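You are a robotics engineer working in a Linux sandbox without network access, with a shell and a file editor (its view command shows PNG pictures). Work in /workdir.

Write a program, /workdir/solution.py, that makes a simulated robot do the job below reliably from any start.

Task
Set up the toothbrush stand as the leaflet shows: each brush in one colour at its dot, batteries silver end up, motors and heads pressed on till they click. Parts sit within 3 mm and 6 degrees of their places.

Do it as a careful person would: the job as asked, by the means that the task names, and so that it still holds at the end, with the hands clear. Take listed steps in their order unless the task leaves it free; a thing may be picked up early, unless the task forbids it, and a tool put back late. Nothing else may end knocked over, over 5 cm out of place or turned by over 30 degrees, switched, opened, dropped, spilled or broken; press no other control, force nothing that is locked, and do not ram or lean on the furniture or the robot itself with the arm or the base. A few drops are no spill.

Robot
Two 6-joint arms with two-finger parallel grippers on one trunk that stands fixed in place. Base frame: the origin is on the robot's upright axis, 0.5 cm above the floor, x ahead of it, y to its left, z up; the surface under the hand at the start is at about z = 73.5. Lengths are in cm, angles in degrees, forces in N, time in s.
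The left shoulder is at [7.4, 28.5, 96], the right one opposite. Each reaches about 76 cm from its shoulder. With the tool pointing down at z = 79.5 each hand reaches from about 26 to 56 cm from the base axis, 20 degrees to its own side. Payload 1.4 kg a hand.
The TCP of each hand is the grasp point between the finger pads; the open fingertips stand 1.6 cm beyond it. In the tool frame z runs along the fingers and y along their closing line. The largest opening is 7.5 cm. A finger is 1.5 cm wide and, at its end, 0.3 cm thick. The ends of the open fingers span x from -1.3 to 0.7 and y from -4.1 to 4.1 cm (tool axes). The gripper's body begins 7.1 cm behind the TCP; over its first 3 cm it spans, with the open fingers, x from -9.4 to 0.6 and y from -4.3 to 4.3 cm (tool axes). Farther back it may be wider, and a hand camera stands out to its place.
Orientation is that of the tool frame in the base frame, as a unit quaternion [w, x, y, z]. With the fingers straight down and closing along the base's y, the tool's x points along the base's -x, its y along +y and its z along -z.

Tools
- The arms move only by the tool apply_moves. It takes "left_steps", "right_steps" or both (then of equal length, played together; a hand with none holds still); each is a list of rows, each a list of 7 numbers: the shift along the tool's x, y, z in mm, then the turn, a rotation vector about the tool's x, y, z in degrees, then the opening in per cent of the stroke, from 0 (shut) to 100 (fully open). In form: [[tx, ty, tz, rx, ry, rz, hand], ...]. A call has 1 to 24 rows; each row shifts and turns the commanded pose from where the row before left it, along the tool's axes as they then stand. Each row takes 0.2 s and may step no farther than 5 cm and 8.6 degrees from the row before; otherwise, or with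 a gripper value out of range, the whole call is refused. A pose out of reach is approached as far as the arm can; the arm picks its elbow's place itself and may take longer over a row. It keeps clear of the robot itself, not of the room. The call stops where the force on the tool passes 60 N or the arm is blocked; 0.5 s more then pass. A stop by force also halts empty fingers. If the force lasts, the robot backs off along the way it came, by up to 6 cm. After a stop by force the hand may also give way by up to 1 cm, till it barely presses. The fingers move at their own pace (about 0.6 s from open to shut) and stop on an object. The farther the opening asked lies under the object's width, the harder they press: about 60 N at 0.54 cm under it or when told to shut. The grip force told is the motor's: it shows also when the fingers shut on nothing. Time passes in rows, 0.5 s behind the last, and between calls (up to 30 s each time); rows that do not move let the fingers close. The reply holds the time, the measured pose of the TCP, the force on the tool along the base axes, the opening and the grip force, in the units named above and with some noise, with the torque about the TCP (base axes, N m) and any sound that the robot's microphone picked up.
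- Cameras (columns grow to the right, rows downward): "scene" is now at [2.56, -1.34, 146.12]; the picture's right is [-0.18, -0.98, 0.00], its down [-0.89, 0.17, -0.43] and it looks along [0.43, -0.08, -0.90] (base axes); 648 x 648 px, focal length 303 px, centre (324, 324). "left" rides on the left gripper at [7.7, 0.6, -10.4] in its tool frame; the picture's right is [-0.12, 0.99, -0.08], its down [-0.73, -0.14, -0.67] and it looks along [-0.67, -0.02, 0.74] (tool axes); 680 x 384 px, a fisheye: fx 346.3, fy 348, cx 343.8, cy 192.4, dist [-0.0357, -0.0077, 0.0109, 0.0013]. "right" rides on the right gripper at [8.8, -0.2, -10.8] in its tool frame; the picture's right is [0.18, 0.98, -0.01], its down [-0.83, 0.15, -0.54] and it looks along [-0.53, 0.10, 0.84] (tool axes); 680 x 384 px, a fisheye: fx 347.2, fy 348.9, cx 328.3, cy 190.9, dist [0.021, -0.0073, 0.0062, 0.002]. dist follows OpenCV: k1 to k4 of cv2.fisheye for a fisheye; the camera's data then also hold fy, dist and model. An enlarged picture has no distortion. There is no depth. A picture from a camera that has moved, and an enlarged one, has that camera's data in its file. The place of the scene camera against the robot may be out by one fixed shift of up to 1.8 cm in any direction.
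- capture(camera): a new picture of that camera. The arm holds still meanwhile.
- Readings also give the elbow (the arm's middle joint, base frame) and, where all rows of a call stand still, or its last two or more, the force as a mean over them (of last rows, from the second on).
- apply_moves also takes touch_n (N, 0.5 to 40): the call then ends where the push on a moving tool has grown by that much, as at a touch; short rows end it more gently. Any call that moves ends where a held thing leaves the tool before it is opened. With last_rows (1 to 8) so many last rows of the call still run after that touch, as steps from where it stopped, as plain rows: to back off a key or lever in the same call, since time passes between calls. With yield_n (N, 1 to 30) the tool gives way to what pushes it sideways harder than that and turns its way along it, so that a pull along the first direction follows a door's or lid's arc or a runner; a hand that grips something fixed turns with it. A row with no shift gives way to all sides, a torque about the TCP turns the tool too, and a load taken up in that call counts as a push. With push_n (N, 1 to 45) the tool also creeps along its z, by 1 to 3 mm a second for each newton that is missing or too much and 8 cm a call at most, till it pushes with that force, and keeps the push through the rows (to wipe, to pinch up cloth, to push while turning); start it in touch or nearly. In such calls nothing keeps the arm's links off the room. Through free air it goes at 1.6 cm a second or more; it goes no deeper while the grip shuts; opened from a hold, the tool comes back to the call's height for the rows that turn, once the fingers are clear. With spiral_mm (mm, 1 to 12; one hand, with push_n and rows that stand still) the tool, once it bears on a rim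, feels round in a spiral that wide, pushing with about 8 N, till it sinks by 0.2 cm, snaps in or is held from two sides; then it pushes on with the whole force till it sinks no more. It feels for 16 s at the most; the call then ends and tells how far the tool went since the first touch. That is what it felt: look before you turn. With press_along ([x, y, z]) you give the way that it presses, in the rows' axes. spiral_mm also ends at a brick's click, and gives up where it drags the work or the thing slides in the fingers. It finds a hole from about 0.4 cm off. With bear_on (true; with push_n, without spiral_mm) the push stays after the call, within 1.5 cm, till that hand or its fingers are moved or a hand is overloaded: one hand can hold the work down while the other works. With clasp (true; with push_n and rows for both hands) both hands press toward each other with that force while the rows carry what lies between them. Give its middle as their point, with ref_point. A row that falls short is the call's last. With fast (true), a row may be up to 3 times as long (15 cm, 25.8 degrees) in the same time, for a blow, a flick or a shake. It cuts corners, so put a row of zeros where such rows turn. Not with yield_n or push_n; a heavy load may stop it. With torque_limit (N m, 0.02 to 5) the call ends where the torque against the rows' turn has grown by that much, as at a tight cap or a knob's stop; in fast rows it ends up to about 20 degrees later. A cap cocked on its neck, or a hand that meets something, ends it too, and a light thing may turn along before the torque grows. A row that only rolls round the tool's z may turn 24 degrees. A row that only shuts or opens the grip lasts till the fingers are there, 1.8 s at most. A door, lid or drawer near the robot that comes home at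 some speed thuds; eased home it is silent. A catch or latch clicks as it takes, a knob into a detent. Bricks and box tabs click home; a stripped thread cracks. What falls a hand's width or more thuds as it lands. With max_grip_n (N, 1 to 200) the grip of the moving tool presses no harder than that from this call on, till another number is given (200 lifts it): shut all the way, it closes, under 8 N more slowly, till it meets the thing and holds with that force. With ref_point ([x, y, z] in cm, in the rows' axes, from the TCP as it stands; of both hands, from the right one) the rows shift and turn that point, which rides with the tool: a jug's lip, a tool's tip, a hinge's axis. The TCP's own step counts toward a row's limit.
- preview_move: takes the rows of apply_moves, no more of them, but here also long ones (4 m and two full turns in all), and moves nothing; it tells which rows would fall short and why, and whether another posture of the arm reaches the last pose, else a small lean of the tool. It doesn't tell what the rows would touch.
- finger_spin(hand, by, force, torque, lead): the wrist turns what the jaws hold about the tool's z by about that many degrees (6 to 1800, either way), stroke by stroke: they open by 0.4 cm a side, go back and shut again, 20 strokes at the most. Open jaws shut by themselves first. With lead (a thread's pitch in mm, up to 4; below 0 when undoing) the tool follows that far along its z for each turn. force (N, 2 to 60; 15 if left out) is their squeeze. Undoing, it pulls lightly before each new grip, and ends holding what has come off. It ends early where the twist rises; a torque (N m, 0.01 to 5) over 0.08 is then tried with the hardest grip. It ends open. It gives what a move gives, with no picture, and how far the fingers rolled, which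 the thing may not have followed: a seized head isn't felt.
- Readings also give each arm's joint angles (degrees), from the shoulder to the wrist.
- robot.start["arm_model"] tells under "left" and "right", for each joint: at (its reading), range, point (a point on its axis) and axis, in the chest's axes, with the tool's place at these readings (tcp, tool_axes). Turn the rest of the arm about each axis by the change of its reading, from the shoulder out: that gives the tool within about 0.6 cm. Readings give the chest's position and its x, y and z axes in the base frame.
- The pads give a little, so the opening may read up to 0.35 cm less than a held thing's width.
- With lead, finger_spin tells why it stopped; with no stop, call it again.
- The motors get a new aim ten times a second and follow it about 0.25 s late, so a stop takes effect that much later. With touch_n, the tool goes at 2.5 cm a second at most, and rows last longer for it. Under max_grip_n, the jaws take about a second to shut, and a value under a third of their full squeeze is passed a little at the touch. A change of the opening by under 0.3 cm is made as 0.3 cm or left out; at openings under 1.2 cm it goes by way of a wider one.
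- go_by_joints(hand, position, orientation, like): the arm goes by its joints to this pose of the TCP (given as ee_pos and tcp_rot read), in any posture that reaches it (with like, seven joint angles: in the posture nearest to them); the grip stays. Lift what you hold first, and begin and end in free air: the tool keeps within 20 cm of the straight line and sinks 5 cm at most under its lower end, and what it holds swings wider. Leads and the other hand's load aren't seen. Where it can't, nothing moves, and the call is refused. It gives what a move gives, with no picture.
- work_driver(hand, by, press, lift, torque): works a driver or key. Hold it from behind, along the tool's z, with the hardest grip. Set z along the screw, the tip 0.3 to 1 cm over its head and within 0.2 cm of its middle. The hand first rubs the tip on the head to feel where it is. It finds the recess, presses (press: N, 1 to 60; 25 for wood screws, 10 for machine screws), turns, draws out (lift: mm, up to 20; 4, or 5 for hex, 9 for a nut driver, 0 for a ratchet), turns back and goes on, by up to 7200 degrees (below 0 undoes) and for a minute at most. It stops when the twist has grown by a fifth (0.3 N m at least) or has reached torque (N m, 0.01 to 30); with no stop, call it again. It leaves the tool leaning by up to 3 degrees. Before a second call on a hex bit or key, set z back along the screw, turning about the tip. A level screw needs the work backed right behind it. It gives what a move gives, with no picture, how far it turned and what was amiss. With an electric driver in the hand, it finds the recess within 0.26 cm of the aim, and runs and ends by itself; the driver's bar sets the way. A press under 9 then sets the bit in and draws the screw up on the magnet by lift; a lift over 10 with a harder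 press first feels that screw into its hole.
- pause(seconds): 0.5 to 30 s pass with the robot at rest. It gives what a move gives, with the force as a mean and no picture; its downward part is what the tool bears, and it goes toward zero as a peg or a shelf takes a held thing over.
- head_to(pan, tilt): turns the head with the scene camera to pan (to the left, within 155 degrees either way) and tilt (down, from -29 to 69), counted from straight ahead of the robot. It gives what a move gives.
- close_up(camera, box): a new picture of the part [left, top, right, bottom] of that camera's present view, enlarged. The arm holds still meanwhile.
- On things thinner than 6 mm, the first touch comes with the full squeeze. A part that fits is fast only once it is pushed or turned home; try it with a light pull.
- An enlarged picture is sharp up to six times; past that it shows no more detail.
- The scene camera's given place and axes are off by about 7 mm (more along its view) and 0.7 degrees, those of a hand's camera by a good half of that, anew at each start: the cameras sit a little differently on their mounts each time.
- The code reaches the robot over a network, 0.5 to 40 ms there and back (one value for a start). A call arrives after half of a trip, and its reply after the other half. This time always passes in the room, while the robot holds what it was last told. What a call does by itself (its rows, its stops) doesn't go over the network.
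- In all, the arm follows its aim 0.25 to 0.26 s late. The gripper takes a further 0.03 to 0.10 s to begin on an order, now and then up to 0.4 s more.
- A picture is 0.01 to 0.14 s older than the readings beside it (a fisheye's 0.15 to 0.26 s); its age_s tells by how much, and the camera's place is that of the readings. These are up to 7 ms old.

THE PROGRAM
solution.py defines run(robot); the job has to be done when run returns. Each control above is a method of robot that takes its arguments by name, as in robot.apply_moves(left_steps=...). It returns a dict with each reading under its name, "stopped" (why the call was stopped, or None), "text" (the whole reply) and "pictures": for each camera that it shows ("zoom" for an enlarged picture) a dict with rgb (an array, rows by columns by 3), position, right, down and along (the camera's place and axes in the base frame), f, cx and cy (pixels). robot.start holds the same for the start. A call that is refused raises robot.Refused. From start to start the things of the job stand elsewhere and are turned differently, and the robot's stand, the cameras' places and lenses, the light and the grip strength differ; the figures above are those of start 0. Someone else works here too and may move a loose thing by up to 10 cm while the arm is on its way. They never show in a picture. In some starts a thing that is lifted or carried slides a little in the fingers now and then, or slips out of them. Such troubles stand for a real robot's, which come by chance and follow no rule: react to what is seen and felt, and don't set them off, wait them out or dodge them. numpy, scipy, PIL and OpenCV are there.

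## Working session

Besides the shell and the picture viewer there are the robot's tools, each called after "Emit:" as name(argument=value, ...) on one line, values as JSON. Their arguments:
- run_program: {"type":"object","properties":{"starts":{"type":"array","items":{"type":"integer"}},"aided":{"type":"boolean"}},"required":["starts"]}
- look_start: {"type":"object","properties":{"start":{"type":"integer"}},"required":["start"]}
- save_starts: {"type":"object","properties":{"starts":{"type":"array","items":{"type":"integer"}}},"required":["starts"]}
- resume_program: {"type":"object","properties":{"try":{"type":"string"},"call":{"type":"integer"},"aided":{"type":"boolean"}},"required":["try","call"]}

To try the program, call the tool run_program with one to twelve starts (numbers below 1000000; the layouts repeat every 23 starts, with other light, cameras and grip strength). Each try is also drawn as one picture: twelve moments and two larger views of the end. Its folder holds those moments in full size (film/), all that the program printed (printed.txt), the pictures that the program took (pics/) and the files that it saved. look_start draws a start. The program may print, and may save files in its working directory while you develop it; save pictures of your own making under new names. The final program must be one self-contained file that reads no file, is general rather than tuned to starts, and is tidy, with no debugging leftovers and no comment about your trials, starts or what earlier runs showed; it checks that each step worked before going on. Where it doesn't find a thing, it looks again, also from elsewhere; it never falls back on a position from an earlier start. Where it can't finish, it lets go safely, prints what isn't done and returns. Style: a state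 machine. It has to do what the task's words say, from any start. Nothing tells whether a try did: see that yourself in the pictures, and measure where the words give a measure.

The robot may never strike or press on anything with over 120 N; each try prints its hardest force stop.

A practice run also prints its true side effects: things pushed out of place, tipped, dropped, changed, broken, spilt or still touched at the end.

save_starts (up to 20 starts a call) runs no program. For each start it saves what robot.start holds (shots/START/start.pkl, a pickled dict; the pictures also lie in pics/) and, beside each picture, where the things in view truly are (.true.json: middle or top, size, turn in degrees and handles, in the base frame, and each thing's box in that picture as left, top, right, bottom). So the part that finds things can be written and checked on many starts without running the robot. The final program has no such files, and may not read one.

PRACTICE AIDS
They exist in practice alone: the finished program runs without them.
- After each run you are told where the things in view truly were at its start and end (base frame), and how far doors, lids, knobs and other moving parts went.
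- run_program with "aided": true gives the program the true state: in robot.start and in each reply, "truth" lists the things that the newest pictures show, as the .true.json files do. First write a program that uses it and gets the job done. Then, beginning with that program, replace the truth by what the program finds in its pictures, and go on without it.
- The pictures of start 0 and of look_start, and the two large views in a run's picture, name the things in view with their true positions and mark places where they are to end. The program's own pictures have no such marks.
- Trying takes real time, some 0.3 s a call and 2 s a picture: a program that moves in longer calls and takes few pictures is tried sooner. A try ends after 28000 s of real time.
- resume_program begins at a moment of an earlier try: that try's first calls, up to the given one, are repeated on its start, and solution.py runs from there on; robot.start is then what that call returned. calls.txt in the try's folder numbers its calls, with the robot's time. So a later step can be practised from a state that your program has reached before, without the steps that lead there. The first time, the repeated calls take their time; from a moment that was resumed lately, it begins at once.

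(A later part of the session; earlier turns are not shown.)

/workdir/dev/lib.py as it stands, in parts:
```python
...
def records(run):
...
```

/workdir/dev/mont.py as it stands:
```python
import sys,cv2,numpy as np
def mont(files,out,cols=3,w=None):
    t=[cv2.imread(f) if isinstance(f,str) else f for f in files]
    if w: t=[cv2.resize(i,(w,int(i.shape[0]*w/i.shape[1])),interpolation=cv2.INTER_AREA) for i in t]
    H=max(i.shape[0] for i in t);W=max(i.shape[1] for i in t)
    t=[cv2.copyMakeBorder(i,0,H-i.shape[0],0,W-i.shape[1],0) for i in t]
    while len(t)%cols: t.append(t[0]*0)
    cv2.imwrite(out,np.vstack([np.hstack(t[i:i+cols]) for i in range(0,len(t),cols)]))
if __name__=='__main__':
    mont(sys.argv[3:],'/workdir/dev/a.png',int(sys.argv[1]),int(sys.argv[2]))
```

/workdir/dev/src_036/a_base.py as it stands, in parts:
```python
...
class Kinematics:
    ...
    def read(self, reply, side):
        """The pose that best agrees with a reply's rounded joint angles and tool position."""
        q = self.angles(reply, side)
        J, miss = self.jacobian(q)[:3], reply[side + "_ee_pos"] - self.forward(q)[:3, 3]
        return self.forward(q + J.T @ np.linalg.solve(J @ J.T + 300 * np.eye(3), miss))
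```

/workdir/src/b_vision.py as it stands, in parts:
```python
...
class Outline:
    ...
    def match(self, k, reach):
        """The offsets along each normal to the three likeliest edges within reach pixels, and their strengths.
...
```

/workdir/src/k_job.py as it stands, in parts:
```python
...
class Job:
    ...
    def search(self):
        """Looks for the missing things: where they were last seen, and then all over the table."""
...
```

```bash
cd /workdir; cat src/e_space.py; cat dev/t99.py; cat dev/lib.py
```

```text
# -------------------------------------------------------------- free space

FAR = 3.5       # clearances over this aren't told apart
TALLEST = 12    # no loose part is taller
LEVERS = (35, 35, 28, 20, 16, 9)    # about how far (cm) each joint moves the hand in a radian


def raised(T, height):
    """The tool's pose that much higher. Close to the robot's shelf it also swerves forward, to pass it;
    at first only along the fingers' faces."""
    x, y, z = np.moveaxis(T[..., :3, 3:], -2, 0)
    height, need = np.asarray(height)[..., None], np.maximum(24.5 - x, 0) * (np.abs(y) < 46) * (z < 90)
    along = unit(np.cross(T[..., :3, 1], UP))
    early, late = np.clip(0.7 * height, 0, np.minimum(need, 1.4)), np.clip(height - 2.0, 0, np.maximum(need - 1, 0))
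    return shifted(T, height * UP + early * along * along[..., :1] ** 3 + late * heading(0))


class Walls:
    """How far off the walls are at least, for each way that the room may be turned against the robot."""

    def __init__(self, turns):
        self.ways = np.array([heading(turn + side * 90 * DEG) for side in (1, 0, -1) for turn in turns])
        self.least, self.most = np.zeros(len(self.ways)), np.full(len(self.ways), np.inf)
        self.daring = 0     # how much of the margin is given up, to get at a part

    def reach(self, centres, radii):
        return (centres @ self.ways.T + np.reshape(radii, (-1, 1))).max(-2)

    def widen(self, centres, radii):
        """Notes that some balls lie clear of the walls."""
        self.least = np.maximum(self.least, self.reach(centres, radii))

    def narrow(self, centres, radii):
        """Notes that some balls have met something, which may be a wall."""
        reach = self.reach(centres, radii)
        self.most = np.where(reach > self.least - 5, np.minimum(self.most, reach - 2.5), self.most)

    def distances(self, centres, radii):
        return (np.minimum(self.least + 4 * self.daring, self.most) - self.reach(centres, radii)).min(-1)


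class Space:
    """What an arm has to keep clear of: a floor, the walls, and boxes and cylinders."""

    def __init__(self, floor, walls, other=None):
        self.floor, self.solids, self.walls = floor, [], walls
        self.box(shifted(SHELF[0], -0.7 * UP), np.add(SHELF[1], 1.4))
        self.cylinder(frame(p=[0, 0, 60]), 4, 80)
        for y in (-30, 30):
            self.cylinder(frame(p=[6, y, 85]), 6, 14)
        if other:
            self.arm(other, other.posture)

    def box(self, foot, size):
        self.add(foot, np.array(size) / 2, False)

    def cylinder(self, foot, radius, height):
        self.add(foot, np.array([radius, radius, height / 2]), True)

    def add(self, foot, half, rounded):
        middle = foot @ frame(p=half * UP)
        self.solids.append((middle, half, rounded, np.abs(middle[:3, :3]) @ half + FAR))

    def part(self, part):
        for low, high, r in part.scale * np.array(part.kind.tiers):
            self.cylinder(part.pose @ frame(p=low * UP), r, high - low)

    def arm(self, arm, q):
        T = arm.kin.forward(q)
        shoulder, elbow, pitch, wrist = arm.kin.chain(q)
        self.box(T @ frame(p=[-4.4, 0, -11]), (12, arm.opening + 9, 14))
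        self.box(T @ frame(p=[2, 0, -16]), (20, 8, 8))
        for a, b in ((shoulder, elbow), (elbow, pitch), (pitch, wrist), (wrist, arm.yaw_motor(q))):
            self.cylinder(frame(turn_onto(UP, b - a), a - 4 * unit(b - a)), 5.5, norm(b - a) + 8)

    def distances(self, P, r):
        """How far balls, with centres P and radii r, are from the solids."""
        x, y, z = np.ascontiguousarray(P.T)
        least = np.full(len(P), FAR)
        for middle, half, rounded, reach in self.solids:
            c = middle[:3, 3]
            i = np.flatnonzero(np.abs(y - c[1]) < reach[1] + r)
            i = i[(np.abs(x[i] - c[0]) < reach[0] + r[i]) & (np.abs(z[i] - c[2]) < reach[2] + r[i])]
            if len(i):
                d = np.abs((P[i] - c) @ middle[:3, :3])
                d = np.c_[np.hypot(d[:, 0], d[:, 1]), d[:, 2]] - half[1:] if rounded else d - half
                away = np.linalg.norm(np.maximum(d, 0), axis=1) + np.minimum(d.max(1), 0)
                least[i] = np.minimum(least[i], away - r[i])
        return least

    def clearances(self, arm, q, opening, load=None):
        """For each posture, the arm's least distance from the solids and walls, and from the floor.
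        The farther from the fingertips, the less exactly its place is known."""
        (centres, radii), tool = arm.balls(q, opening, load), arm.kin.forward(q)
        sizes = radii + np.minimum(0.035 * np.linalg.norm(centres - tool[:, None, :3, 3], axis=2), 0.6)
        solids = self.distances(centres.reshape(-1, 3), sizes.ravel()).reshape(sizes.shape).min(1)
        shoulder, elbow = arm.kin.chain(q)[:2]
        camera, upper = (tool @ arm.mount)[:, :3, 3] - shoulder, unit(elbow - shoulder)
        own = np.linalg.norm(camera - np.maximum((camera * upper).sum(1), 0)[:, None] * upper, axis=1) - 7
        walls = self.walls.distances(centres[:, radii > 1], radii[radii > 1])
        return np.min([solids, own, walls], 0), (centres[..., 2] - radii).min(1) - self.floor

    def hides(self, point, eyes):
        """Whether something stands between a point and each of some eyes."""
        line = (point + np.linspace(0.2, 0.85, 6)[:, None, None] * (eyes - point)).reshape(-1, 3)
        return self.distances(line, np.full(len(line), 0.3)).reshape(6, -1).min(0) < 0

    def clearance(self, arm, q, opening, load=None):
        return np.minimum(*self.clearances(arm, q, opening, load))

    def route(self, arm, goal):
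        """Postures that take the arm and its load to the goal: straight up, across, and straight down."""
        load = apply(arm.hold, arm.held.skin()) if arm.held else None
        opening = arm.opening if arm.held else max(arm.gap, arm.opening)
        start, kin, chance = arm.posture, arm.kin, np.random.default_rng(1)

        def clear(q, headroom=0.0):
            solids, floor = self.clearances(arm, q, opening, load)
            return np.minimum(solids, floor - headroom)

        def nearest(T):
            return np.clip(kin.bent(kin.inverse(T)[0], 18 * DEG), kin.low + 2 * DEG, kin.high - 2 * DEG)

        def column(q):
            qs = np.vstack([q, nearest(raised(kin.forward(q), np.arange(1, 17) * 1.5))])
            room = clear(np.vstack([qs, (qs[1:] + qs[:-1]) / 2]))
            good = np.minimum(room[1:len(qs)], room[len(qs):]) >= min(room[0] - 0.45, 0.5)
            return qs[:1 + int(np.cumprod(good).sum())]

        if clear(goal[None])[0] < -1.5:
            return None
        ends = [column(start), column(goal)]
        # An empty hand crosses above all loose things if it can, since one of them may have been moved.
        far = norm((kin.forward(goal) - arm.pose)[:2, 3]) > 4
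        headroom = TALLEST - 1 if far and not arm.held else 0
        tops = np.array([end[-1] for end in ends])
        at_tops = np.maximum(clear(tops) - 0.05, [-FAR, 0.05])

        def spare(q):
            """The room beyond what is needed; close to the ends, no more is needed than there is."""
            near = (at_tops + 0.1 * np.linalg.norm((q[:, None] - tops) * LEVERS, axis=2)).min(1)
            return clear(q, height) - np.clip(near, least, need)

        demands = (2, 2, headroom, 20), (2, 2, 0, 60), (2, 0.7, 0, 60), (1, 0.4, 0, 100), (0.4, -FAR, 0, 150)
        for need, least, height, extra in demands:
            mix = chance.uniform(-0.3, 1.3, (extra, 1)).clip(0, 1)
            spread = chance.uniform([-14, -14, 0], [14, 14, 24], (extra, 3)) * chance.uniform(0.2, 1, (extra, 1))
            vias = nearest(shifted(kin.forward(start + mix * (goal - start)), spread))
            vias[::5, 1:5] = np.radians([-5, 90, 65, 0])
            path = cheapest_path(*ends, vias, spare)
            if path is not None:
                if least < 2 or at_tops.min() < 1: log('tight route', need, least, at_tops, [len(end) for end in ends])  #DBG
                return path
        return None


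def cheapest_path(first, last, vias, room):
    """Postures from the foot of one free chain of postures to the foot of another, by any vias, keeping room >= 0."""
    nodes = np.vstack([first, last, vias])
    spots, index = nodes * LEVERS, np.arange(len(nodes))
    runs = spots - spots[:, None]
    cost = np.linalg.norm(runs, axis=2) + 1e-6
    chain = np.r_[np.zeros(len(first)), np.ones(len(last)), 2 + np.arange(len(vias))]
    known = (np.abs(index[:, None] - index) == 1) & (chain[:, None] == chain)
    free = room(nodes) >= 0
    graph = np.where(known, 0.7 * cost, (cost + 2) * (free[:, None] & free))
    for _ in range(150):
        before = dijkstra(graph, indices=0, return_predecessors=True)[1]
        if before[len(first)] < 0:
            break
        path = [len(first)]
        while path[0]:
            path.insert(0, before[path[0]])
        for a, b in zip(path, path[1:]):
            share = np.linspace(0, 1, 3 + int(cost[a, b]))[:, None]
            rooms = np.zeros(1) if known[a, b] else room(nodes[a] + share * (nodes[b] - nodes[a]))
            if rooms.min() < -0.05:
                worst = (spots[a] + share[rooms.argmin()] * runs[a, b] - spots)[:, None]
                along = np.clip((worst * runs).sum(2) / cost ** 2, 0, 1)[..., None]
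                graph[(np.linalg.norm(worst - along * runs, axis=2) < 0.5 - 1.5 * rooms.min()) & ~known] = 0
                break
            known[a, b] = True
        else:
            return nodes[path[1:]]
    return None
exec(open('/workdir/dev/lib.py').read())
job,R=resume('040_start1017',1099)
f0=Arm.follow; p0=Arm.play
def follow(self,postures,*a,**k):
    if self.side=='right':
        sp=job.world.space(self.other); q=np.vstack([self.posture,postures])
        for x,c in zip(q,sp.clearance(self,q,self.opening)): T=self.kin.forward(x); print('way',(x/DEG).round(),T[:3,3],T[:3,2],'%.2f'%c)
    return f0(self,postures,*a,**k)
def play(self,aims,*a,**k):
    if self.side=='right':
        sp=Space(0); sp.solids=[]
        for p in job.world.standing(): sp.part(p)
        for x in aims:
            q=self.kin.inverse(self.model(x,self.slack)@self.local)[0]; c,r=self.balls(q[None],self.opening); d=sp.distances(c[0],r)
            q2=self.kin.inverse(self.model(x,self.slack))[0]; c2,_=self.balls(q2[None],self.opening)
            print('aim',(x/DEG).round(1),self.kin.forward(q)[:3,3],'%.2f %.2f'%(d.min(),sp.distances(c2[0],r).min()),d.argmin(),c[0,d.argmin()])
        raise End()
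    return p0(self,aims,*a,**k)
Arm.follow=follow; Arm.play=play
try: job.inspect()
except End: pass
print([ (str(p),p.point(p.kind.length*UP)) for p in job.world.parts if p.kind is HEAD])
import pickle
E_=[]
for d in glob.glob('/workdir/shots/*/start.pkl'):
    s=pickle.load(open(d,'rb'))
    for side in ('left','right'):
        M=inv(read_pose(s,side))@camera_pose(s['pictures'][side]); v=View(s['pictures'][side],M)
        zs=[]
        for z in (0,8):
            xs=np.arange(-5,12,.05); ins=v.inside(v.project(np.c_[xs,0*xs,0*xs+z]),0); zs.append(xs[ins].max())
        E_.append(zs+list(M[:3,3]))
print(np.percentile(E_,[0,5,25,50,75,100],axis=0),len(E_))
for run in ('040_start1017','040_start1018','040_start1020','038_start1001'):
    s=records('/workdir/runs/'+run)[0]['r']
    for side in ('left','right'):
        pic=dict(s['pictures'][side],rgb=np.zeros((384,680,3),np.uint8)); M=inv(read_pose(s,side))@camera_pose(pic); v=View(pic,M); xs=np.arange(-5,12,.05)
        print(run,side,[xs[v.inside(v.project(np.c_[xs,0*xs,0*xs+z]),0)].max().round(1) for z in (0,8)])
import pickle,json,glob,sys,time,os
for _f in sorted(glob.glob('/workdir/src/*.py')): exec(compile(open(_f).read(),_f,'exec'))
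sys.path.insert(0,'/workdir/dev')
from mont import mont
DBG['file']=sys.stdout
def quiet(): DBG['file']=open('/dev/null','w')
def draw(view,bodies,others=(),z=1,col=(0,255,255),sp=5):
    im=cv2.resize(view.rgb[:,:,::-1],None,fx=z,fy=z,interpolation=cv2.INTER_CUBIC).copy()
    for b in bodies:
        o=Outline(view,b,[x for x in (*bodies,*others) if x is not b],sp)
        for u in view.project(o.P): cv2.circle(im,tuple(int(x) for x in np.round(((u+.5)*z-.5)*16)),12,col,-1,cv2.LINE_AA,4)
    return im
def records(run):
    out=[]
    with open(run+'/rec.pkl','rb') as f:
        while True:
            try: out.append(pickle.load(f))
            except EOFError: break
    fs=sorted((f for f in glob.glob(run+'/pics/*.png') if not os.path.basename(f).startswith('000_')),key=lambda f:int(os.path.basename(f).split('_')[0]))
    es=[e for e in out[1:] if e['r'] and e['r']['pictures']]
    for e,f in zip(es,fs[len(fs)-len(es):]): e['file']=f
    return out
class End(BaseException): pass
class Replay:
    class Refused(Exception): pass
    def __init__(s,run):
        s.replay=True; s.run=run; s.L=records(run); s.i=0; s.start=s.full(s.L[0])
    def full(s,e):
        r=dict(e['r']); r['pictures']={c:dict(p,rgb=cv2.imread(e.get('file') or '%s/pics/000_%s.png'%(s.run,c))[:,:,::-1].copy()) for c,p in r['pictures'].items()}; return r
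    def __getattr__(s,name):
        def call(**k):
            s.i+=1
            if s.i>=len(s.L) or s.L[s.i]['name']!=name: raise End(s.i,name)
            if s.L[s.i]['r'] is None: raise s.Refused()
            return s.full(s.L[s.i])
        return call
def truth(start):
    T={}
    for c in('scene','left','right'):
        for t in json.load(open(f'/workdir/shots/{start if os.path.exists(f"/workdir/shots/{start}") else start%23}/pics/000_{c}.true.json'))['things']:
            if 'centre' in t: T[t['name']+(str([round(c) for c in t['centre'][:2]]) if t['name']=='battery' else '')]=t
    return T
def shape_ba(items,build,par,names,iters=3,reach=2,prior=None):
    """items: (view, body, others, info); frees each body's pose and the named parameters"""
    for it in range(iters):
        base=build(par); pert=[build({**par,n:par[n]+1e-5}) for n in names]
        H=np.eye(len(names))*4.0; g=np.zeros(len(names)); keep=[]; res=[]
        for v,b,oth,info in items:
            b.shapes=base
            o=Outline(v,b,oth,4.0,1.3)
            if len(o.P)<10: continue
            step=4.0*v.pixel_size(b.point(b.shapes[0].middle))
            off,pw=o.match(1,reach); pk=range(len(off)),(pw**2/(1+(off/(.4*reach))**2)**1.5).argmax(1); off,pw=off[pk],pw[pk]; G=o.gradient(); P0=b.edges(v.eye,step)[0]
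            cols=[]
            for s in pert:
                P1=Body(s,b.pose,b.scale).edges(v.eye,step)[0]
                cols.append(((P1-P0)[o.index]*G).sum(1)/1e-5 if P1.shape==P0.shape and np.abs(P1-P0).max()<1e-3 else None)
            if any(c is None for c in cols): continue
            A=np.array(cols).T; J=np.c_[G,np.cross(o.P-b.pose[:3,3],G)]
            w=pw/(1+(off/(0.4*reach))**2)**1.5
            Hi=np.linalg.inv((J.T*w)@J+info); C=(A.T*w)@J
            H+=(A.T*w)@A-C@Hi@C.T; g+=(A.T*w)@off-C@Hi@((J.T*w)@off)
            keep.append((b,Hi,J,w,off,A)); res.append(off[pw>.3])
        d=np.linalg.solve(H,g)
        for n,x in zip(names,d): par[n]+=x
        for b,Hi,J,w,off,A in keep: b.pose=nudged(b.pose,Hi@((J.T*w)@(off-A@d)))
    sd=np.sqrt(np.diag(np.linalg.inv(H)))
    print(len(keep),'med res %.2f'%np.median(np.abs(np.concatenate(res))),' '.join('%s=%.3f(%.3f)'%(n,par[n],s) for n,s in zip(names,sd)))
    base=build(par)
    for v,b,_,_ in items: b.shapes=base
View.open=None
def true_parts(start):
    out=[]
    for n,t in truth(start).items():
        for k in (HANDLE,BATTERY,MOTOR,HEAD,TUBE,BEAKER):
            if k.name in t['name']:
                c='black' if k is BATTERY else t['name'].split()[0]
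                out.append((k,c,np.array(t['centre']),t['yaw'],t['tilt']))
    return out
View.dark=None
_recs={}
def at(run,n):
    """the job at the picture call n, and the view of that call"""
    run=run if run.startswith('/') else glob.glob('/workdir/runs/'+run)[0]
    if run not in _recs: _recs[run]={e['n']:e for e in records(run)}
    job=restore(run+'/ck/v_%d.pkl'%n); e=_recs[run][n]
    arm=job.arms[e['k']['camera']=='right']
    pic=dict(list(e['r']['pictures'].values())[0],rgb=cv2.imread(e['file'])[:,:,::-1].copy())
    v=HandView(pic,arm); v.n=n
    if job.leg: v.focus=job.leg.part.middle
    return job,v
def show(*a): pass
def tile(ims,cols,w):
    ims=[cv2.resize(i,(w,w*i.shape[0]//i.shape[1]),interpolation=cv2.INTER_AREA) for i in ims]; h=max(i.shape[0] for i in ims)
    ims=[np.pad(i,((0,h-i.shape[0]),(0,0),(0,0))) for i in ims]; ims+=[ims[0]*0]*(-len(ims)%cols)
    cv2.imwrite('/workdir/dev/a.png',np.vstack([np.hstack(ims[i:i+cols]) for i in range(0,len(ims),cols)]))
U=np.repeat([1,DEG],3)
def moves(run,job,side):
    """(n, aim joints, read joints, reply) for each move of an arm"""
    arm=job.arms[side=='right']; aim=arm.aim; out=[]
    for e in records(run):
        if not e['r']: continue
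        if e['name']=='go_by_joints' and e['k']['hand']==side:
            w,x,y,z=e['k']['orientation']; aim=frame(Rotation.from_quat([x,y,z,w]).as_matrix(),e['k']['position'])
        elif e['name']=='apply_moves' and side+'_steps' in e['k']:
            for r in e['k'][side+'_steps']: aim=aim@frame(rot(np.radians(r[3:6])),np.array(r[:3])/10)
        else: continue
        out.append((e['n'],arm.kin.inverse(aim)[0],arm.kin.inverse(read_pose(e['r'],side))[0],e['r']))
    return out
def read_pose(reply, side):
    w, x, y, z = reply[side + "_tcp_rot"]
    return frame(Rotation.from_quat([x, y, z, w]).as_matrix(), reply[side + "_ee_pos"])
def history(run,pat=''):
    last={}
    for e in records(run if run.startswith('/') else glob.glob('/workdir/runs/'+run)[0]):
        for t in (e['r'] or {}).get('truth') or []:
            if 'centre' not in t or pat not in t['name']: continue
            v=np.r_[t['centre'],t['tilt']/20,t['yaw']/20 if t['name'].endswith(('stand','head','tube')) else 0]
            if not any(np.abs(v-o).max()<.15 for o in last.setdefault(t['name'],[])[-(6 if t['name']=='battery' else 1):]):
                last[t['name']].append(v); print(e['n'],t['name'],t['centre'],t['yaw'],t['tilt'],t['foot_top_z'])

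def true_at(run,n,name):
    run=run if run.startswith('/') else glob.glob('/workdir/runs/'+run)[0]
    if run not in _recs: _recs[run]={e['n']:e for e in records(run)}
    return [t for t in _recs[run][n]['r']['truth'] if re.search(name,t['name']) and 'centre' in t]
import re
_reps={}
def resume(run,n):
    """the job at checkpoint n with a robot that replays the calls after it"""
    run=run if run.startswith('/') else glob.glob('/workdir/runs/'+run)[0]
    if run not in _reps: _reps.clear(); _reps[run]=Replay(run)
    R=_reps[run]; R.i=next(i for i,e in enumerate(R.L) if e['n']==n)
    return restore(run+'/ck/ck_%d.pkl'%n,R),R
def true_near(R,name):
    for e in R.L[R.i::-1]:
        for t in (e['r'] or {}).get('truth') or []:
            if t['name'].endswith(name) and 'centre' in t: return t
```

```bash
cd /workdir; sed -i 's/sp=Space(0);/sp=Space(0,job.world.walls);/' dev/t99.py; python3 dev/t99.py 2>&1 | cut -c1-200 | head -80
```

```text
way [ 41.  62.  40.  50. -28. -42.] [46.83 12.28 86.7 ] [ 0.    0.62 -0.78] 2.05
way [ 41.  62.  36.  54. -28. -42.] [46.83 12.28 88.2 ] [ 0.    0.62 -0.78] 2.16
way [ 41.  63.  32.  58. -28. -42.] [46.75 12.2  89.68] [ 0.    0.62 -0.78] 2.40
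way [ 41.  61.  32.  59. -28. -42.] [46.37 11.88 91.13] [ 0.    0.62 -0.78] 2.65
way [ 41.  60.  32.  61. -28. -42.] [45.99 11.54 92.46] [ 0.    0.62 -0.78] 2.89
way [ 41.  58.  32.  62. -28. -42.] [45.6  11.21 93.71] [ 0.    0.62 -0.78] 3.08
way [ 41.  57.  32.  64. -28. -42.] [45.2  10.86 94.92] [ 0.    0.62 -0.78] 3.15
way [ 41.  55.  32.  65. -28. -42.] [44.78 10.5  96.09] [ 0.    0.62 -0.78] 3.15
way [ 41.  54.  32.  67. -28. -42.] [44.35 10.12 97.21] [ 0.    0.62 -0.78] 3.44
way [ 71.  11. 115.   1.   9.   6.] [23.33 13.66 94.93] [ 0.4   0.7  -0.59] 3.50
way [ 71.  12. 117.  -2.   9.   6.] [23.33 13.66 93.43] [ 0.4   0.7  -0.59] 3.49
aim [ 41.   64.2  28.6  59.1 -26.4 -40.9] [46.32 12.51 89.88] 2.26 2.62 50 [42.29  9.36 94.64]
aim [ 40.9  61.   28.6  62.3 -26.5 -40.9] [45.58 11.87 92.54] 2.71 3.04 30 [42.17 10.39 94.4 ]
aim [ 40.3  57.1  28.6  66.1 -26.5 -42.3] [45.01 10.6  95.71] 3.35 3.50 0 [42.14 11.21 94.27]
aim [ 40.4  53.3  28.6  69.9 -26.4 -42.2] [43.79  9.62 98.73] 3.50 3.50 0 [40.92 10.22 97.3 ]
aim [ 45.8  52.8  31.1  64.  -18.9 -33. ] [42.06 13.   98.15] 3.50 3.50 0 [39.29 13.84 96.62]
aim [ 50.5  44.4  47.2  52.1 -13.1 -25.2] [39.17 15.01 98.21] 3.48 3.50 0 [36.52 16.1  96.62]
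aim [ 55.   36.4  62.6  40.7  -7.5 -17.7] [35.82 16.16 98.  ] 3.50 3.50 0 [33.31 17.51 96.4 ]
aim [ 59.3  28.8  77.2  29.8  -2.2 -10.6] [32.32 16.46 97.56] 3.50 3.50 0 [29.95 18.07 96.  ]
aim [63.3 21.6 90.9 19.6  2.8 -3.9] [28.87 16.   96.95] 3.50 3.50 0 [26.63 17.87 95.49]
aim [ 66.8  15.5 102.5  11.    7.    1.8] [25.95 15.04 96.29] 3.50 3.50 0 [23.82 17.14 94.97]
aim [ 69.2  11.2 110.8   4.8  10.1   5.8] [23.9  14.05 95.75] 3.50 3.50 0 [21.86 16.29 94.55]
aim [ 70.1  10.3 114.8   1.   11.1   7.3] [23.21 13.65 94.82] 3.50 3.50 0 [21.19 15.95 93.67]
aim [ 70.1  13.5 115.9  -0.7  11.1   7.3] [23.2  13.52 92.01] 3.50 3.50 0 [21.17 15.76 90.79]
[('blue head', array([36.34, 20.09, 93.06])), ('red head', array([37.36, 14.87, 93.06])), ('green head', array([38.38,  9.65, 93.06]))]
[[  5.5    3.65   7.58  -1.4  -11.01]
 [  5.95   4.35   7.88  -1.19 -10.96]
 [  6.6    5.3    8.16  -0.74 -10.85]
 [  7.15   6.15   8.37  -0.02 -10.68]
 [  7.6    7.     8.62   0.75 -10.54]
 [  9.05   9.25   9.05   1.43 -10.32]] 256
040_start1017 left [np.float64(6.9), np.float64(6.0)]
040_start1017 right [np.float64(5.6), np.float64(3.9)]
040_start1018 left [np.float64(7.7), np.float64(7.0)]
040_start1018 right [np.float64(6.0), np.float64(4.4)]
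040_start1020 left [np.float64(6.0), np.float64(4.1)]
040_start1020 right [np.float64(7.0), np.float64(6.1)]
038_start1001 left [np.float64(6.1), np.float64(4.3)]
038_start1001 right [np.float64(6.9), np.float64(5.9)]
```

```bash
cd /workdir; cat src/h_plan.py; cat src/i_track.py
```

```text
# ---------------------------------------------------------------- planning

PINCHES = ((-0.4, 0.3, 0), (-0.3, 0.7, 0.15), (-0.1, 1.1, 0.5), (0, 1.35, 2))   # tool x and z of a grip point, its cost
PALM = (1.5, -5.2)      # the tool x and z below which a part would meet the gripper's body
HOVER = 5.0
REGRASP_COST = 3.5
LONGEST_LEVER = 12.0    # with a longer one the wrist is too soft to press, and the part is taken anew


class World:
    """All that is known to be on the table."""

    def __init__(self, stand, walls):
        self.stand, self.stand_lost, self.walls, self.leaflet, self.holder = stand, False, walls, [], []
        self.parts = [Part(kind, colour) for colour, kinds in KINDS_OF.items() for kind in kinds
                      for _ in range(3 if kind is BATTERY else 1)]
        self.marks = []     # points where the table has been seen to bear something

    @property
    def table(self):
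        return self.stand.pose[2, 3]

    def standing(self, but=None):
        """The parts whose places are known, and that no hand holds."""
        return [p for p in self.parts if p.state not in ("missing", "held") and p is not but]

    def column(self, socket):
        """The parts that have been put on one socket, from the bottom up."""
        return sorted((p for p in self.parts if p.socket == socket and p.state in ("placed", "home")),
                      key=lambda p: p.kind.seat)

    def sockets_for(self, part):
        if part.kind is BATTERY:
            return [i for i in range(3) if [p.kind for p in self.column(i)] == [HANDLE]]
        if part.colour not in COLOURS:
            return [3 if part.kind is BEAKER else 4]
        socket = self.stand.colours.index(part.colour)
        below = [p for p in self.column(socket) if p.state == "home"]
        return [socket] if len(below) == (HANDLE, BATTERY, MOTOR, HEAD).index(part.kind) else []

    def home(self, part, socket):
        """The part's pose once it is home."""
        foot = self.stand.point([RINGS[socket][0], ROW_Y, part.kind.seat])
        for below in self.column(socket):
            if below.kind is not BATTERY and below is not part:
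                foot = below.point((part.kind.seat - below.kind.seat) * UP)
        return frame(self.stand.pose[:3, :3], foot)

    def off_home(self, part):
        """How far a part is shifted and turned from home, leaving out any spin that doesn't show."""
        home = self.home(part, part.socket)
        tilt = turn_onto(home[:3, 2], part.axis)
        spin, period = bearing(home[:3, :3].T @ tilt.T @ part.pose[:3, 0]), part.kind.period * DEG
        return np.r_[(part.pose - home)[:3, 3], rotvec(tilt)[:2], period and (spin + period / 2) % period - period / 2]

    def doubt_clicks(self):
        """Something has come unclipped, so each brush has to be pressed together again."""
        for top in (p for socket in range(3) for p in self.column(socket)[-1:] if p.kind.tight):
            top.state, top.clicked, top.presses = "placed", False, 1

    def move_stand(self, pose):
        """Takes the stand, with all that is on it, to have been pushed to about that pose."""
        before = self.stand.pose
        self.stand.pose, self.stand_lost = frame(about(2, bearing(pose[:3, 0])), [*pose[:2, 3], self.table]), False
        for part in self.standing():
            if part.state != "loose":
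                part.pose = self.stand.pose @ inv(before) @ part.pose

    def refind_stand(self, view):
        """If a view shows the stand, takes it to be there."""
        merit, found = find_stand(view)
        log('refind', merit, found and found.pose[:3, 3])  #DBG
        if merit > 10:
            found.pose[:3, 3], found.scale = view.on_level(view.project(found.pose[:3, 3]), self.table), self.stand.scale
            Fit().loosen(found, leeway([2, 2, 1e-3], [1e-3, 1e-3, 4])).watch([view], [found]).solve(WIDE_STAGES)
            self.move_stand(found.pose)

    def space(self, other=None, but=None):
        stand, space = self.stand, Space(self.table, self.walls, other)
        space.box(stand.pose, stand.scale * np.array([30, 9.5, PLATE_TOP]))
        for x, _, outer, top in RINGS:
            space.cylinder(frame(p=stand.point([x, ROW_Y, 0])), stand.scale * outer, stand.scale * top)
        for part in self.standing(but):
            space.part(part)
        for spot in self.holder:
            space.cylinder(frame(p=[*spot[:2], self.table]), 4, 2.2)
        for sheet in self.leaflet:
            width = sheet.scale + 1.5 - self.walls.daring
            space.box(sheet.pose @ frame(p=[8, 0, 0]), (16, width, LEAFLET_SLANT * sheet.scale + 1))
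        return space

    def spots(self, part):
        """Places on the table with room to set the part down, spread over the middle."""
        grid = np.array(list(itertools.product(range(24, 62, 2), range(-42, 43, 2))), float)
        inside = (np.c_[grid, np.ones(len(grid))] @ ConvexHull(self.marks).equations.T).max(1) < -1
        points = np.c_[grid, np.full(len(grid), self.table + 1)]
        room = self.space(but=part).distances(points, np.full(len(grid), 7.0)) + 7
        for spot in self.holder:
            room = np.minimum(room, np.linalg.norm(grid - spot[:2], axis=1) - 9)
        chosen = []
        for i in np.argsort(np.abs(grid[:, 1]) / 12 - room):
            if inside[i] and room[i] > 3 + part.kind.radius and all(norm(grid[i] - c) > 7 for c in chosen):
                chosen.append(grid[i])
        return [np.r_[c, self.table] for c in chosen[:20]]


@dataclass
class Grasps:
    """Ways to hold a part. Those of one group are the same hold, since the part looks the same from them."""
    tool: np.ndarray    # the tool's poses in the part's axes
    pinch: np.ndarray   # the grip points in the tool's axes
    width: np.ndarray
    cost: np.ndarray
    group: np.ndarray

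    @classmethod
    def every(cls, part, grips):
        kind, skin, rows, groups = part.kind, part.skin(), [], {}
        for (height, width, cost, spins), (x, z, price), angle in itertools.product(grips, PINCHES, range(-135, 136, 5)):
            if width < 1 and (z < 1 or abs(angle) > 45):    # on a shaft the fingertips have to stay above the shoulder
                continue
            if z > 1.2 and (part.upright or kind.radius > 1):   # the very tips are for thin parts that lie flat
                continue
            if part.upright and kind.length - height > HOVER:   # the hand would have to hover beside the part
                price += 5
            centre = part.scale * np.array([0, -0.35 if kind is HEAD and spins == (0, 180) else 0, height])
            spins = np.array(spins or range(0, 360, 10))
            tools = frame(leaning(spins * DEG, angle * DEG), centre) @ frame(p=[-x, 0, -z])
            if (apply(inv(tools[0]), skin)[:, ::2] < PALM).all(1).any():
                continue
            for spin, tool in zip(spins, tools):
                group = groups.setdefault((height, z, angle, spin % kind.period if kind.period else 0), len(groups))
                rows.append((tool, (x, 0, z), part.scale * width, cost + price + abs(angle - 8) / 30, group))
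        return cls(*map(np.array, zip(*rows)))

    @classmethod
    def like(cls, part, hold, pinch, width):
        turns = frame(about(2, np.arange(0, 360, part.kind.period or 5) * DEG))
        n = len(turns)
        return cls(turns @ inv(hold), np.tile(pinch, (n, 1)), np.full(n, width), np.zeros(n), np.zeros(n, int))

    def rate(self, arm, space, pose, lift, fine=False):
        """What it costs an arm to hold the part at a pose, and to rise from there, for each grasp."""
        T = pose @ self.tool
        q, room = arm.kin.inverse(T)
        high, room_above = arm.kin.inverse(raised(T, lift))
        room = np.minimum(room, room_above + 2 * DEG)
        from_above = (np.abs(T[:, 2, 1]) < 0.4) & (T[:, 2, 2] < 0.1)
        ok = np.flatnonzero(from_above & (room > 3 * DEG) & (np.abs(q[:, 0]) < 125 * DEG))
        elbow = q[:, 2].copy()
        if fine:
            elbow[ok] = arm.joints_for(shifted(T[ok], 1.5 * UP))[:, 2]
        costs, stretch = np.full(len(T), np.inf), (34 if fine else 24) * DEG / np.maximum(elbow - arm.kin.bend, 4 * DEG)
        for width in np.unique(self.width[ok]):
            i = ok[self.width[ok] == width]
            solids, floor = space.clearances(arm, q[i], min(width + 1.0, FULL_OPENING))
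            if fine:
                solids = np.minimum(solids, space.clearances(arm, q[i], width - 0.2)[0])
            near = T[i, 0, 3] < 42      # to the robot's shelf and the other hand
            if near.any():
                overhead = space.clearances(arm, high[i[near]], min(width + 2.0, FULL_OPENING))[0]
                solids[near] = np.minimum(solids[near], overhead)
            cost = (0.5 / np.maximum(solids, 0.05) + 0.12 / np.maximum(floor, 0.02) + (7 * DEG / room[i]) ** 2
                    + 0.6 * q[i, 4] ** 2 + 0.08 * q[i, 5] ** 2 + stretch[i] ** 3
                    + 2.5 * space.hides(apply(pose, 2.5 * UP), (T[i] @ arm.mount)[:, :3, 3]))
            costs[i] = np.where((solids > 0.1) & (floor > 0.08), cost, np.inf)
        return costs

    def best(self, costs):
        """For each grasp the least cost in its group."""
        least = np.full(self.group.max() + 1, np.inf)
        np.minimum.at(least, self.group, costs)
        return least[self.group]


@dataclass
class Transfer:
    """One arm takes a part and sets it down: at its place on the stand if socket is given, else on the table."""
    cost: float
    part: Part
    arm: Arm
    grasp: np.ndarray       # the tool in the part's axes, when it takes the part
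    pinch: np.ndarray
    width: float
    goal: np.ndarray        # the part's pose when it is set down
    socket: object
    skew: float             # how far the fingers swing a lying part round as they shut
    pecks: int = 0          # how often it has met the rim
    unsure: object = None   # the level direction in which its place was seen least well

    @property
    def start(self):
        """The tool's pose when it takes the part."""
        return self.part.swung(self.skew) @ self.grasp

    @property
    def span(self):
        """The least opening that fits around the part then."""
        return (self.width + self.part.kind.flare + 2.5 * abs(math.sin(self.skew))) / math.cos(self.skew)


class Planner:
    """Finds the cheapest next leg for one part. If a hand holds the part, last is the leg that is under way."""

    def __init__(self, world, part, arms, last):
        self.world, self.part, self.skew = world, part, 0.0
        self.spaces = {arm: world.space(but=part) for arm in arms}
        for arm, space in self.spaces.items():
            space.arm(arm.other, arm.other.rest)
        self.first = self.every = Grasps.every(part, part.state == "placed" and part.kind.pressing or part.kind.grips)
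        if part.state == "held":
            self.first = Grasps.like(part, last.arm.hold, last.pinch, last.width)
            self.takes = {last.arm: self.first.cost}
        else:
            for self.skew in np.radians((0,) if part.upright else (0, 20, -20, 35, -35)):
                self.takes = {arm: self.rate(self.first, arm, part.swung(self.skew), HOVER, part.state == "placed")
                              + self.first.cost for arm in arms}
                if np.isfinite(list(self.takes.values())).any():
                    break
            if last:
                turned = np.linalg.norm((part.pose @ self.first.tool - last.arm.pose)[:, :3, :3], axis=(1, 2))
                self.takes[last.arm] -= 0.8 * np.exp(-(turned / 0.3) ** 2)

    def rate(self, grasps, arm, pose, lift, fine=False):
        costs = grasps.rate(arm, self.spaces[arm], pose, lift, fine)
        if fine and self.part.kind.tight:
            costs += 12 * np.minimum(wrist_lever(arm, pose @ grasps.tool, pose[:3, 3]) / LONGEST_LEVER, 1) ** 6
        for failed in self.part.failures:
            for weight, sizes in ((2, [0.7, 0.7, 0.7, 12]), (1, [9, 9, 9, 2.5])):     # turned alike, or at the same spot
                costs += weight * np.exp(-np.linalg.norm((pose @ grasps.tool - failed) / sizes, axis=(1, 2)) ** 2)
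        return costs

    def transfer(self, cost, arm, i, goal, socket):
        first, part = self.first, self.part
        return Transfer(cost, part, arm, first.tool[i], first.pinch[i], first.width[i], goal, socket, self.skew)

    def legs(self, pose, socket, lift, then=0.0):
        """For each arm that can, its best way to set the part down at a pose, if what follows costs that much."""
        first, found = self.first, []
        for arm, take in self.takes.items():
            if np.isfinite(take.min() + then):
                put = self.rate(first, arm, pose, lift, socket is not None)
                costs = take + first.best(put) + then
                i = costs.argmin()
                j = np.where(first.group == first.group[i], put, np.inf).argmin()
                found.append(self.transfer(costs[i], arm, i, pose @ first.tool[j] @ inv(first.tool[i]), socket))
        return [leg for leg in found if np.isfinite(leg.cost)]

    def rests(self, may_lie):
        """Poses in which the part can be left on the table, the upright ones first."""
        part, spots, period = self.part, self.world.spots(self.part), self.part.kind.period or 1
        poses = [frame(about(2, a * DEG), spot) for spot in spots for a in range(0, period, 45)]
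        flat = lying(part, part.scale * part.kind.radius * UP, 0)
        if part.state == "loose" and not part.upright and part.kind.period:     # it stays on the face that it lies on
            flat = shifted(part.pose, part.scale * part.kind.radius * UP - part.point(part.kind.patch * UP))
        return poses + [frame(about(2, a * DEG), spot) @ flat for spot in spots * may_lie for a in range(0, 360, 30)]

    def amend(self):
        """The best hold on a part that is at its place, to turn it right or press it on."""
        part = self.part
        return cheapest(self.transfer(take.min(), arm, take.argmin(), part.pose, part.socket)
                        for arm, take in self.takes.items())

    def homeward(self):
        """The leg that takes the part home or, if that is cheaper, to where it can be taken anew."""
        world, part, every = self.world, self.part, self.every
        homes = {s: shifted(world.home(part, s), part.scale * part.kind.drop * UP) for s in world.sockets_for(part)}
        lift = part.kind.entry - part.kind.drop + 2.5
        found = [leg for socket, pose in homes.items() for leg in self.legs(pose, socket, lift)]
        detour = REGRASP_COST / min(part.kind.radius, 1)    # slim parts tip over more easily
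        least = min(take.min() for take in self.takes.values())
        if homes and min([leg.cost for leg in found] + [np.inf]) > least + detour + 2:
            puts = {arm: [self.rate(every, arm, pose, lift, True) for pose in homes.values()] for arm in self.spaces}
            onward = {arm: every.cost + every.best(np.min(puts[arm], 0)) for arm in puts}   # to get it home from each hold
            for pose in self.rests(not part.upright) if np.isfinite(list(onward.values())).any() else ():
                rates = {arm: self.rate(every, arm, pose, HOVER) for arm in onward}
                then = detour + min((rates[arm] + onward[arm]).min() for arm in onward)
                onward = {arm: np.minimum(onward[arm], every.cost + every.best(rates[arm]) + then) for arm in onward}
                if least + then < min([leg.cost for leg in found] + [np.inf]):
                    found += self.legs(pose, None, HOVER, then)
        return cheapest(found)

    def aside(self, shun=None):
        """The leg that leaves the part on the table, well away from the point to be shunned; upright if it can."""
        for may_lie in (False, True):
            poses = [pose for pose in self.rests(may_lie) if shun is None or norm(pose[:3, 3] - shun) > 16]
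            leg = cheapest([leg for pose in poses for leg in self.legs(pose, None, HOVER)])
            if leg:
                return leg
        return None


def wrist_lever(arm, T, point):
    """The lever about the wrist of an upright force at a point, with the tool at T."""
    return np.linalg.norm((arm.kin.chain(arm.kin.inverse(T)[0])[2] - point)[..., :2], axis=-1)


def cheapest(legs):
    return min((leg for leg in legs if np.isfinite(leg.cost)), key=lambda leg: leg.cost, default=None)


# ------------------------------------------------ following parts close up

def trust(view, point):
    """The information that a view gives on a point. Along the line of sight there is only the apparent size to go by."""
    line = point - view.eye
    return np.linalg.inv(view.error ** 2 * np.eye(3) + 0.02 ** 2 * np.outer(line, line))


def best_fit(views, part, others, poses, information, reach, keep=2, prior=None):
    """Fits the part from the most likely of some poses, and leaves it at the best fit. Returns its share of edges."""
    def promise(view):
        k = max(1, round(0.35 * reach / view.pixel_size(part.middle)))
        return best_shift([Outline(view, part, others, 2.0 * k, 0.8 * k)], k, k)[1]

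    scores, fits = [], []
    for part.pose in poses:
        scores.append(sum(map(promise, views)) if len(poses) > keep else 0)
    for i in np.argsort(scores)[-keep:]:
        part.pose = poses[i]
        fit = Fit().loosen(part, information(part), prior)
        for view in map(copy.copy, views):
            fit.loosen(view, block_diag(trust(view, part.middle), 1e9 * np.eye(3))).watch([view], [part], others)
        fits.append((fit.solve(narrowing(views[0], part.middle, reach)).share(part), part.pose))
    share, part.pose = max(fits, key=lambda found: found[0])
    return share


def aimed(view, part, others, reach, level):
    """The part's pose, shifted by up to reach (cm) so that its outline falls on edges of the picture."""
    pixels = reach / view.pixel_size(part.middle)
    k = math.ceil(pixels / 24)
    shift = best_shift([Outline(view, part, others, 4 + k, 0.8 * k)], pixels, k)[0]
    return slid(part, view.eye, view.rays(view.project(part.middle) + shift), level)


def track_loose(view, part, others, reach=2.4):
    """Fits a part that rests on the table to a view, within reach (cm) of where it was. Tells whether it is there."""
    def patch():
        return Patch(view, part.colour, part.point(part.kind.patch * UP), 2.1 * part.kind.length)

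    def fitted(pose, doubt):
        part.pose = pose
        poses = [pose, aimed(view, part, others, reach, 10 * reach ** 2)]
        patch().lay(part, round(5 * reach))
        share = best_fit([view], part, others, [*poses, part.pose], lambda p: resting(p, 0.5, 0.25), 0.35, 3)
        if part.kind.period and reach > 1:
            turns = frame(about(2, np.arange(0, part.kind.period, 10) * DEG - part.kind.period * DEG / 2))
            share = best_fit([view], part, others, part.pose @ turns, lambda p: resting(p, 0.5, 0.25), 0.3, 6)
        return share - doubt, part.pose

    before, end_for_end = part.pose, part.swung(math.pi, part.kind.patch)
    fits = [fitted(before, 0)]
    if fits[0][0] < 0.88 and reach > 1 and not part.upright:
        fits.append(fitted(end_for_end, 0.1))
        log('ends', fits[0][0], fits[1][0] + 0.1)  #DBG
    share, found = max(fits, key=lambda fit: fit[0])
    part.pose = found
    overlap = patch().lay(part, 2)
    part.pose = found  #DBG
    log('loose', part, overlap, share, difference(part.pose, before) / np.repeat([1, DEG], 3)); show([view], [part], others)  #DBG
    part.pose = found if share > (0.45 if overlap > 0.3 else 0.72) else before
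    return part.pose is found


def pivoting(part, point, information):
    """The leeway of a part's pose, given that of its point."""
    A = np.eye(6)
    A[:3, 3:] = np.cross(np.eye(3), point - part.pose[:3, 3]).T
    return A.T @ information @ A


def track_held(views, pinch, others):
    """Finds how the part sits in the fingers of the hand that took the first view. Tells whether it is there."""
    arm, tool = views[0].arm, views[0].tool
    part, point, expected = arm.held, apply(tool, pinch), tool @ arm.hold
    ways = arm.hold[:3, 2], np.cross(arm.hold[:3, 2], [0, 1, 0])

    def give(p):
        return pivoting(p, point, leeway([0.25, 0.1, 0.25], [1.5, 3, 1], tool[:3, :3]))

    def slipped(rolls, pitches, slides, asides=(0,)):
        return [tool @ frame(about(1, b * DEG) @ about(0, a * DEG), pinch) @ frame(p=np.dot(slide, ways) - pinch) @ arm.hold
                for a, b, *slide in itertools.product(rolls, pitches, slides, asides)]

    found = [(best_fit(views, part, others, [expected], give, 0.3), part.pose)]
    for view in (v for v in views[1:] if v.error >= 0.3 and found[0][0] < 0.7):     # these are only roughly placed
        pixels = 1.8 / view.pixel_size(point)
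        aim_view(view, [part], others, pixels, math.ceil(pixels / 16))
    if found[0][0] < 0.82:
        poses = slipped((-3.5, 0, 3.5), range(-6, 7, 3), (-0.45, 0, 0.45))
        found.append((best_fit(views, part, others, poses, give, 0.3, 3, expected) - 0.03, part.pose))
    if max(share for share, _ in found) < 0.65:
        poses = slipped((0,), range(-36, 37, 6), np.arange(-2.4, 2.5, 0.4))
        poses += slipped((0,), (-4, 0, 4), (-0.4, 0, 0.4), (-1.1, -0.55, 0.55, 1.1))
        found.append((best_fit(views, part, others, poses, give, 0.5, 6) - 0.15, part.pose))
    share, pose = max(found, key=lambda f: f[0])
    log('held', part, np.array([f[0] for f in found]), difference(inv(tool) @ pose, arm.hold) / np.repeat([1, DEG], 3))  #DBG
    if share > 0.4:
        arm.hold = inv(tool) @ pose
    part.pose = tool @ arm.hold
    show(views, [part], others)  #DBG
    return share > 0.4


def track_placed(views, part, home, others):
    """Finds a part at its place, where it may stand high, turned or askew. Returns its share of edges."""
    kind, lifts = part.kind, np.arange(0, part.kind.entry + 0.3, 0.3)
    poses = [shifted(home, h * UP) for h in lifts]
    poses += [home @ frame(about(2, a * DEG)) for a in range(-kind.period // 2, kind.period // 2, 15)]
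    play = leeway([0.08, 0.08, 0.3], [2, 2, 8] if kind.tight else [0.8, 0.8, 8])
    found = [(best_fit(views, part, others, [home], lambda p: play, 0.3), part.pose)]
    if found[0][0] < 0.9:
        found.append((best_fit(views, part, others, poses, lambda p: play, 0.3, 3) - 0.04, part.pose))
    if max(share for share, _ in found) < 0.6:
        poses = [nudged(home, np.r_[h * UP, a * DEG * heading(b * DEG)])
                 for h in lifts[1::2] for a in (7, 14, 21, 28) for b in range(0, 360, 24)]
        found.append((best_fit(views, part, others, poses, lambda p: leeway(0.4, [5, 5, 15]), 0.6, 6) - 0.12, part.pose))
    share, part.pose = max(found, key=lambda f: f[0])
    log('check', part, np.array([f[0] for f in found]), difference(part.pose, home) / np.repeat([1, DEG], 3), part.clicked)  #DBG
    show(views, [part], others)  #DBG
    return share


def track_stand(view, stand, mounted, others, reach):
    """Sets the pose of a hand's view by the stand and the parts on it, searching wider than reach (cm) if need be.
    Returns their share of edges, or 0 if it didn't work."""
    given, bodies, pixel = view.pose, [stand, *mounted], view.pixel_size(view.focus)
    found = [(0.4, given)]
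    tries = [(reach, 0, 0), (reach + 1.2, 0, 0.04), (reach + 2.2, 0, 0.08)] + [(2.4, 1, 0.12), (2.4, -1, 0.12)] * (reach >= 1)
    for reach, sockets, doubt in tries:
        view.pose, pixels = shifted(given, sockets * stand.pitch), reach / pixel
        fit = Fit().loosen(view, leeway(0.4 * reach, 1.0 * reach)).watch([view], bodies, others)
        if reach > 0.4:
            aim_view(view, bodies, others, pixels, math.ceil(pixels / 10))
        good, count = sum(fit.solve(narrowing(view, view.focus, min(reach, 0.45))).support.values())
        log('stand', view.arm.side, good, count, difference(view.pose, given) / np.repeat([1, DEG], 3), 'wide' * bool(doubt))  #DBG
        found.append((good / max(count, 100) - doubt, view.pose))
        if found[-1][0] > (0.68 if len(tries) > 3 else 0.6) or count < 40:
            break
    share, view.pose = max(found, key=lambda f: f[0])
    return 0 if view.pose is given else share


def track_base(view, base, others):
    """Shifts a view so that it shows one part on the stand just where it is; the parts have some play there."""
    given = view.pose
    fit = Fit().loosen(view, leeway(0.1, 0.002)).watch([view], [base], [b for b in others if b is not base])
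    good, count = fit.solve(narrowing(view, view.focus, 0.2, 3)).support[id(base)]
    log('base', view.eye - given[:3, 3], good, count)  #DBG
    if good < max(70, 0.6 * count):
        view.pose, view.error = given, 0.2
```

```bash
cd /workdir; cat dev/t66.py; python3 - <<'E' 2>&1 | cut -c1-420
exec(open('/workdir/dev/lib.py').read())
L=records('/workdir/runs/040_start1017')
for e in L:
    if 1097<=e['n']<=1106:
        r=e['r']
        print(e['n'],e['name'],{k:(len(v) if isinstance(v,list) else v) for k,v in e['k'].items()})
        if r:
            print('   ',[l for l in r['text'].split('\n') if re.match('heard|time|stop|note',l)], r.get('right_ee_pos'), r.get('right_joint angles'), r.get('left_ee_pos'))
            for t in r.get('truth') or []:
                if re.search('red.*(head|motor)',t['name']): print('      ',t['name'],t.get('centre'),t.get('tilt'))
E
```

```text
exec(open('/workdir/dev/lib.py').read())
run,a,b,pat=sys.argv[1],int(sys.argv[2]),int(sys.argv[3]),sys.argv[4]
for e in records(glob.glob('/workdir/runs/'+run)[0]):
    if a<=e['n']<=b and e['r']:
        s='left' if 'left_steps' in e['k'] else 'right'
        r=e['r']
        print(e['n'],e['name'][:5],r.get(s+'_ee_pos'),r.get(s+'_opening'),r.get(s+'_wrist_force'),' | '.join('%s %s y%s t%s'%(t['name'].replace(' brush',''),t['centre'],t['yaw'],t['tilt']) for t in e['r'].get('truth') or [] if re.search(pat,t['name']) and 'centre' in t))
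1097 apply_moves {'left_steps': 10}
    ['time_s: 1700.2'] [47.62, 11.96, 86.83] [40.8, 66.8, 0.0, 29.9, 56.7, 64.3, -41.6] [35.61, 25.12, 90.23]
       red brush motor [37.8, 14.4, 85.3] 0
       red brush head [37.7, 14.4, 90.1] 0
1098 close_up {'camera': 'left', 'box': 4}
    [] None None None
       red brush motor [37.8, 14.4, 85.3] 0
       red brush head [37.7, 14.4, 90.1] 0
1099 close_up {'camera': 'right', 'box': 4}
    [] None None None
       red brush motor [37.8, 14.4, 85.3] 0
       red brush head [37.7, 14.4, 90.1] 0
1100 apply_moves {'left_steps': 24}
    ['time_s: 1706.4'] [47.62, 11.96, 86.83] [40.8, 66.8, 0.0, 29.9, 56.7, 64.3, -41.6] [27.33, 31.15, 97.5]
       red brush motor [37.8, 14.4, 85.3] 0
       red brush head [37.7, 14.4, 90.1] 0
1101 apply_moves {'left_steps': 4}
    ['time_s: 1707.8'] [47.62, 11.96, 86.83] [40.8, 66.8, 0.0, 29.9, 56.7, 64.3, -41.6] [27.29, 31.11, 97.51]
       red brush motor [37.8, 14.4, 85.3] 0
       red brush head [37.7, 14.4, 90.1] 0
1102 go_by_joints {'hand': 'left', 'position': 3, 'orientation': 4, 'like': 7}
    ['time_s: 1708.5'] [47.62, 11.96, 86.83] [40.8, 66.8, 0.0, 29.9, 56.7, 64.3, -41.6] [27.26, 31.08, 97.62]
       red brush motor [37.8, 14.4, 85.3] 0
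       red brush head [37.7, 14.4, 90.1] 0
1103 apply_moves {'right_steps': 16}
    ['time_s: 1712.2', 'heard: pop'] [24.59, 13.2, 93.79] [69.7, 12.2, 0.0, 114.9, 0.4, 100.2, 6.7] [27.22, 31.08, 97.57]
       red brush motor [36.8, 14.3, 85.7] 18
       red brush head [35.2, 14.3, 90.2] 18
1104 go_by_joints {'hand': 'right', 'position': 3, 'orientation': 4, 'like': 7}
    ['time_s: 1712.9'] [24.6, 13.25, 93.67] [69.7, 12.4, 0.0, 115.1, 0.1, 100.2, 6.7] [27.22, 31.08, 97.57]
       red brush motor [36.8, 14.3, 85.7] 18
       red brush head [35.2, 14.3, 90.2] 18
1105 close_up {'camera': 'right', 'box': 4}
    [] None None None
       red brush motor [36.8, 14.3, 85.7] 18
       red brush head [35.2, 14.3, 90.2] 18
1106 apply_moves {'left_steps': 17}
    ['time_s: 1717.2'] [24.61, 13.27, 93.68] [69.7, 12.4, 0.0, 115.1, 0.0, 100.2, 6.7] [35.61, 27.17, 94.81]
       red brush motor [36.8, 14.3, 85.7] 18
       red brush head [35.2, 14.3, 90.2] 18
```

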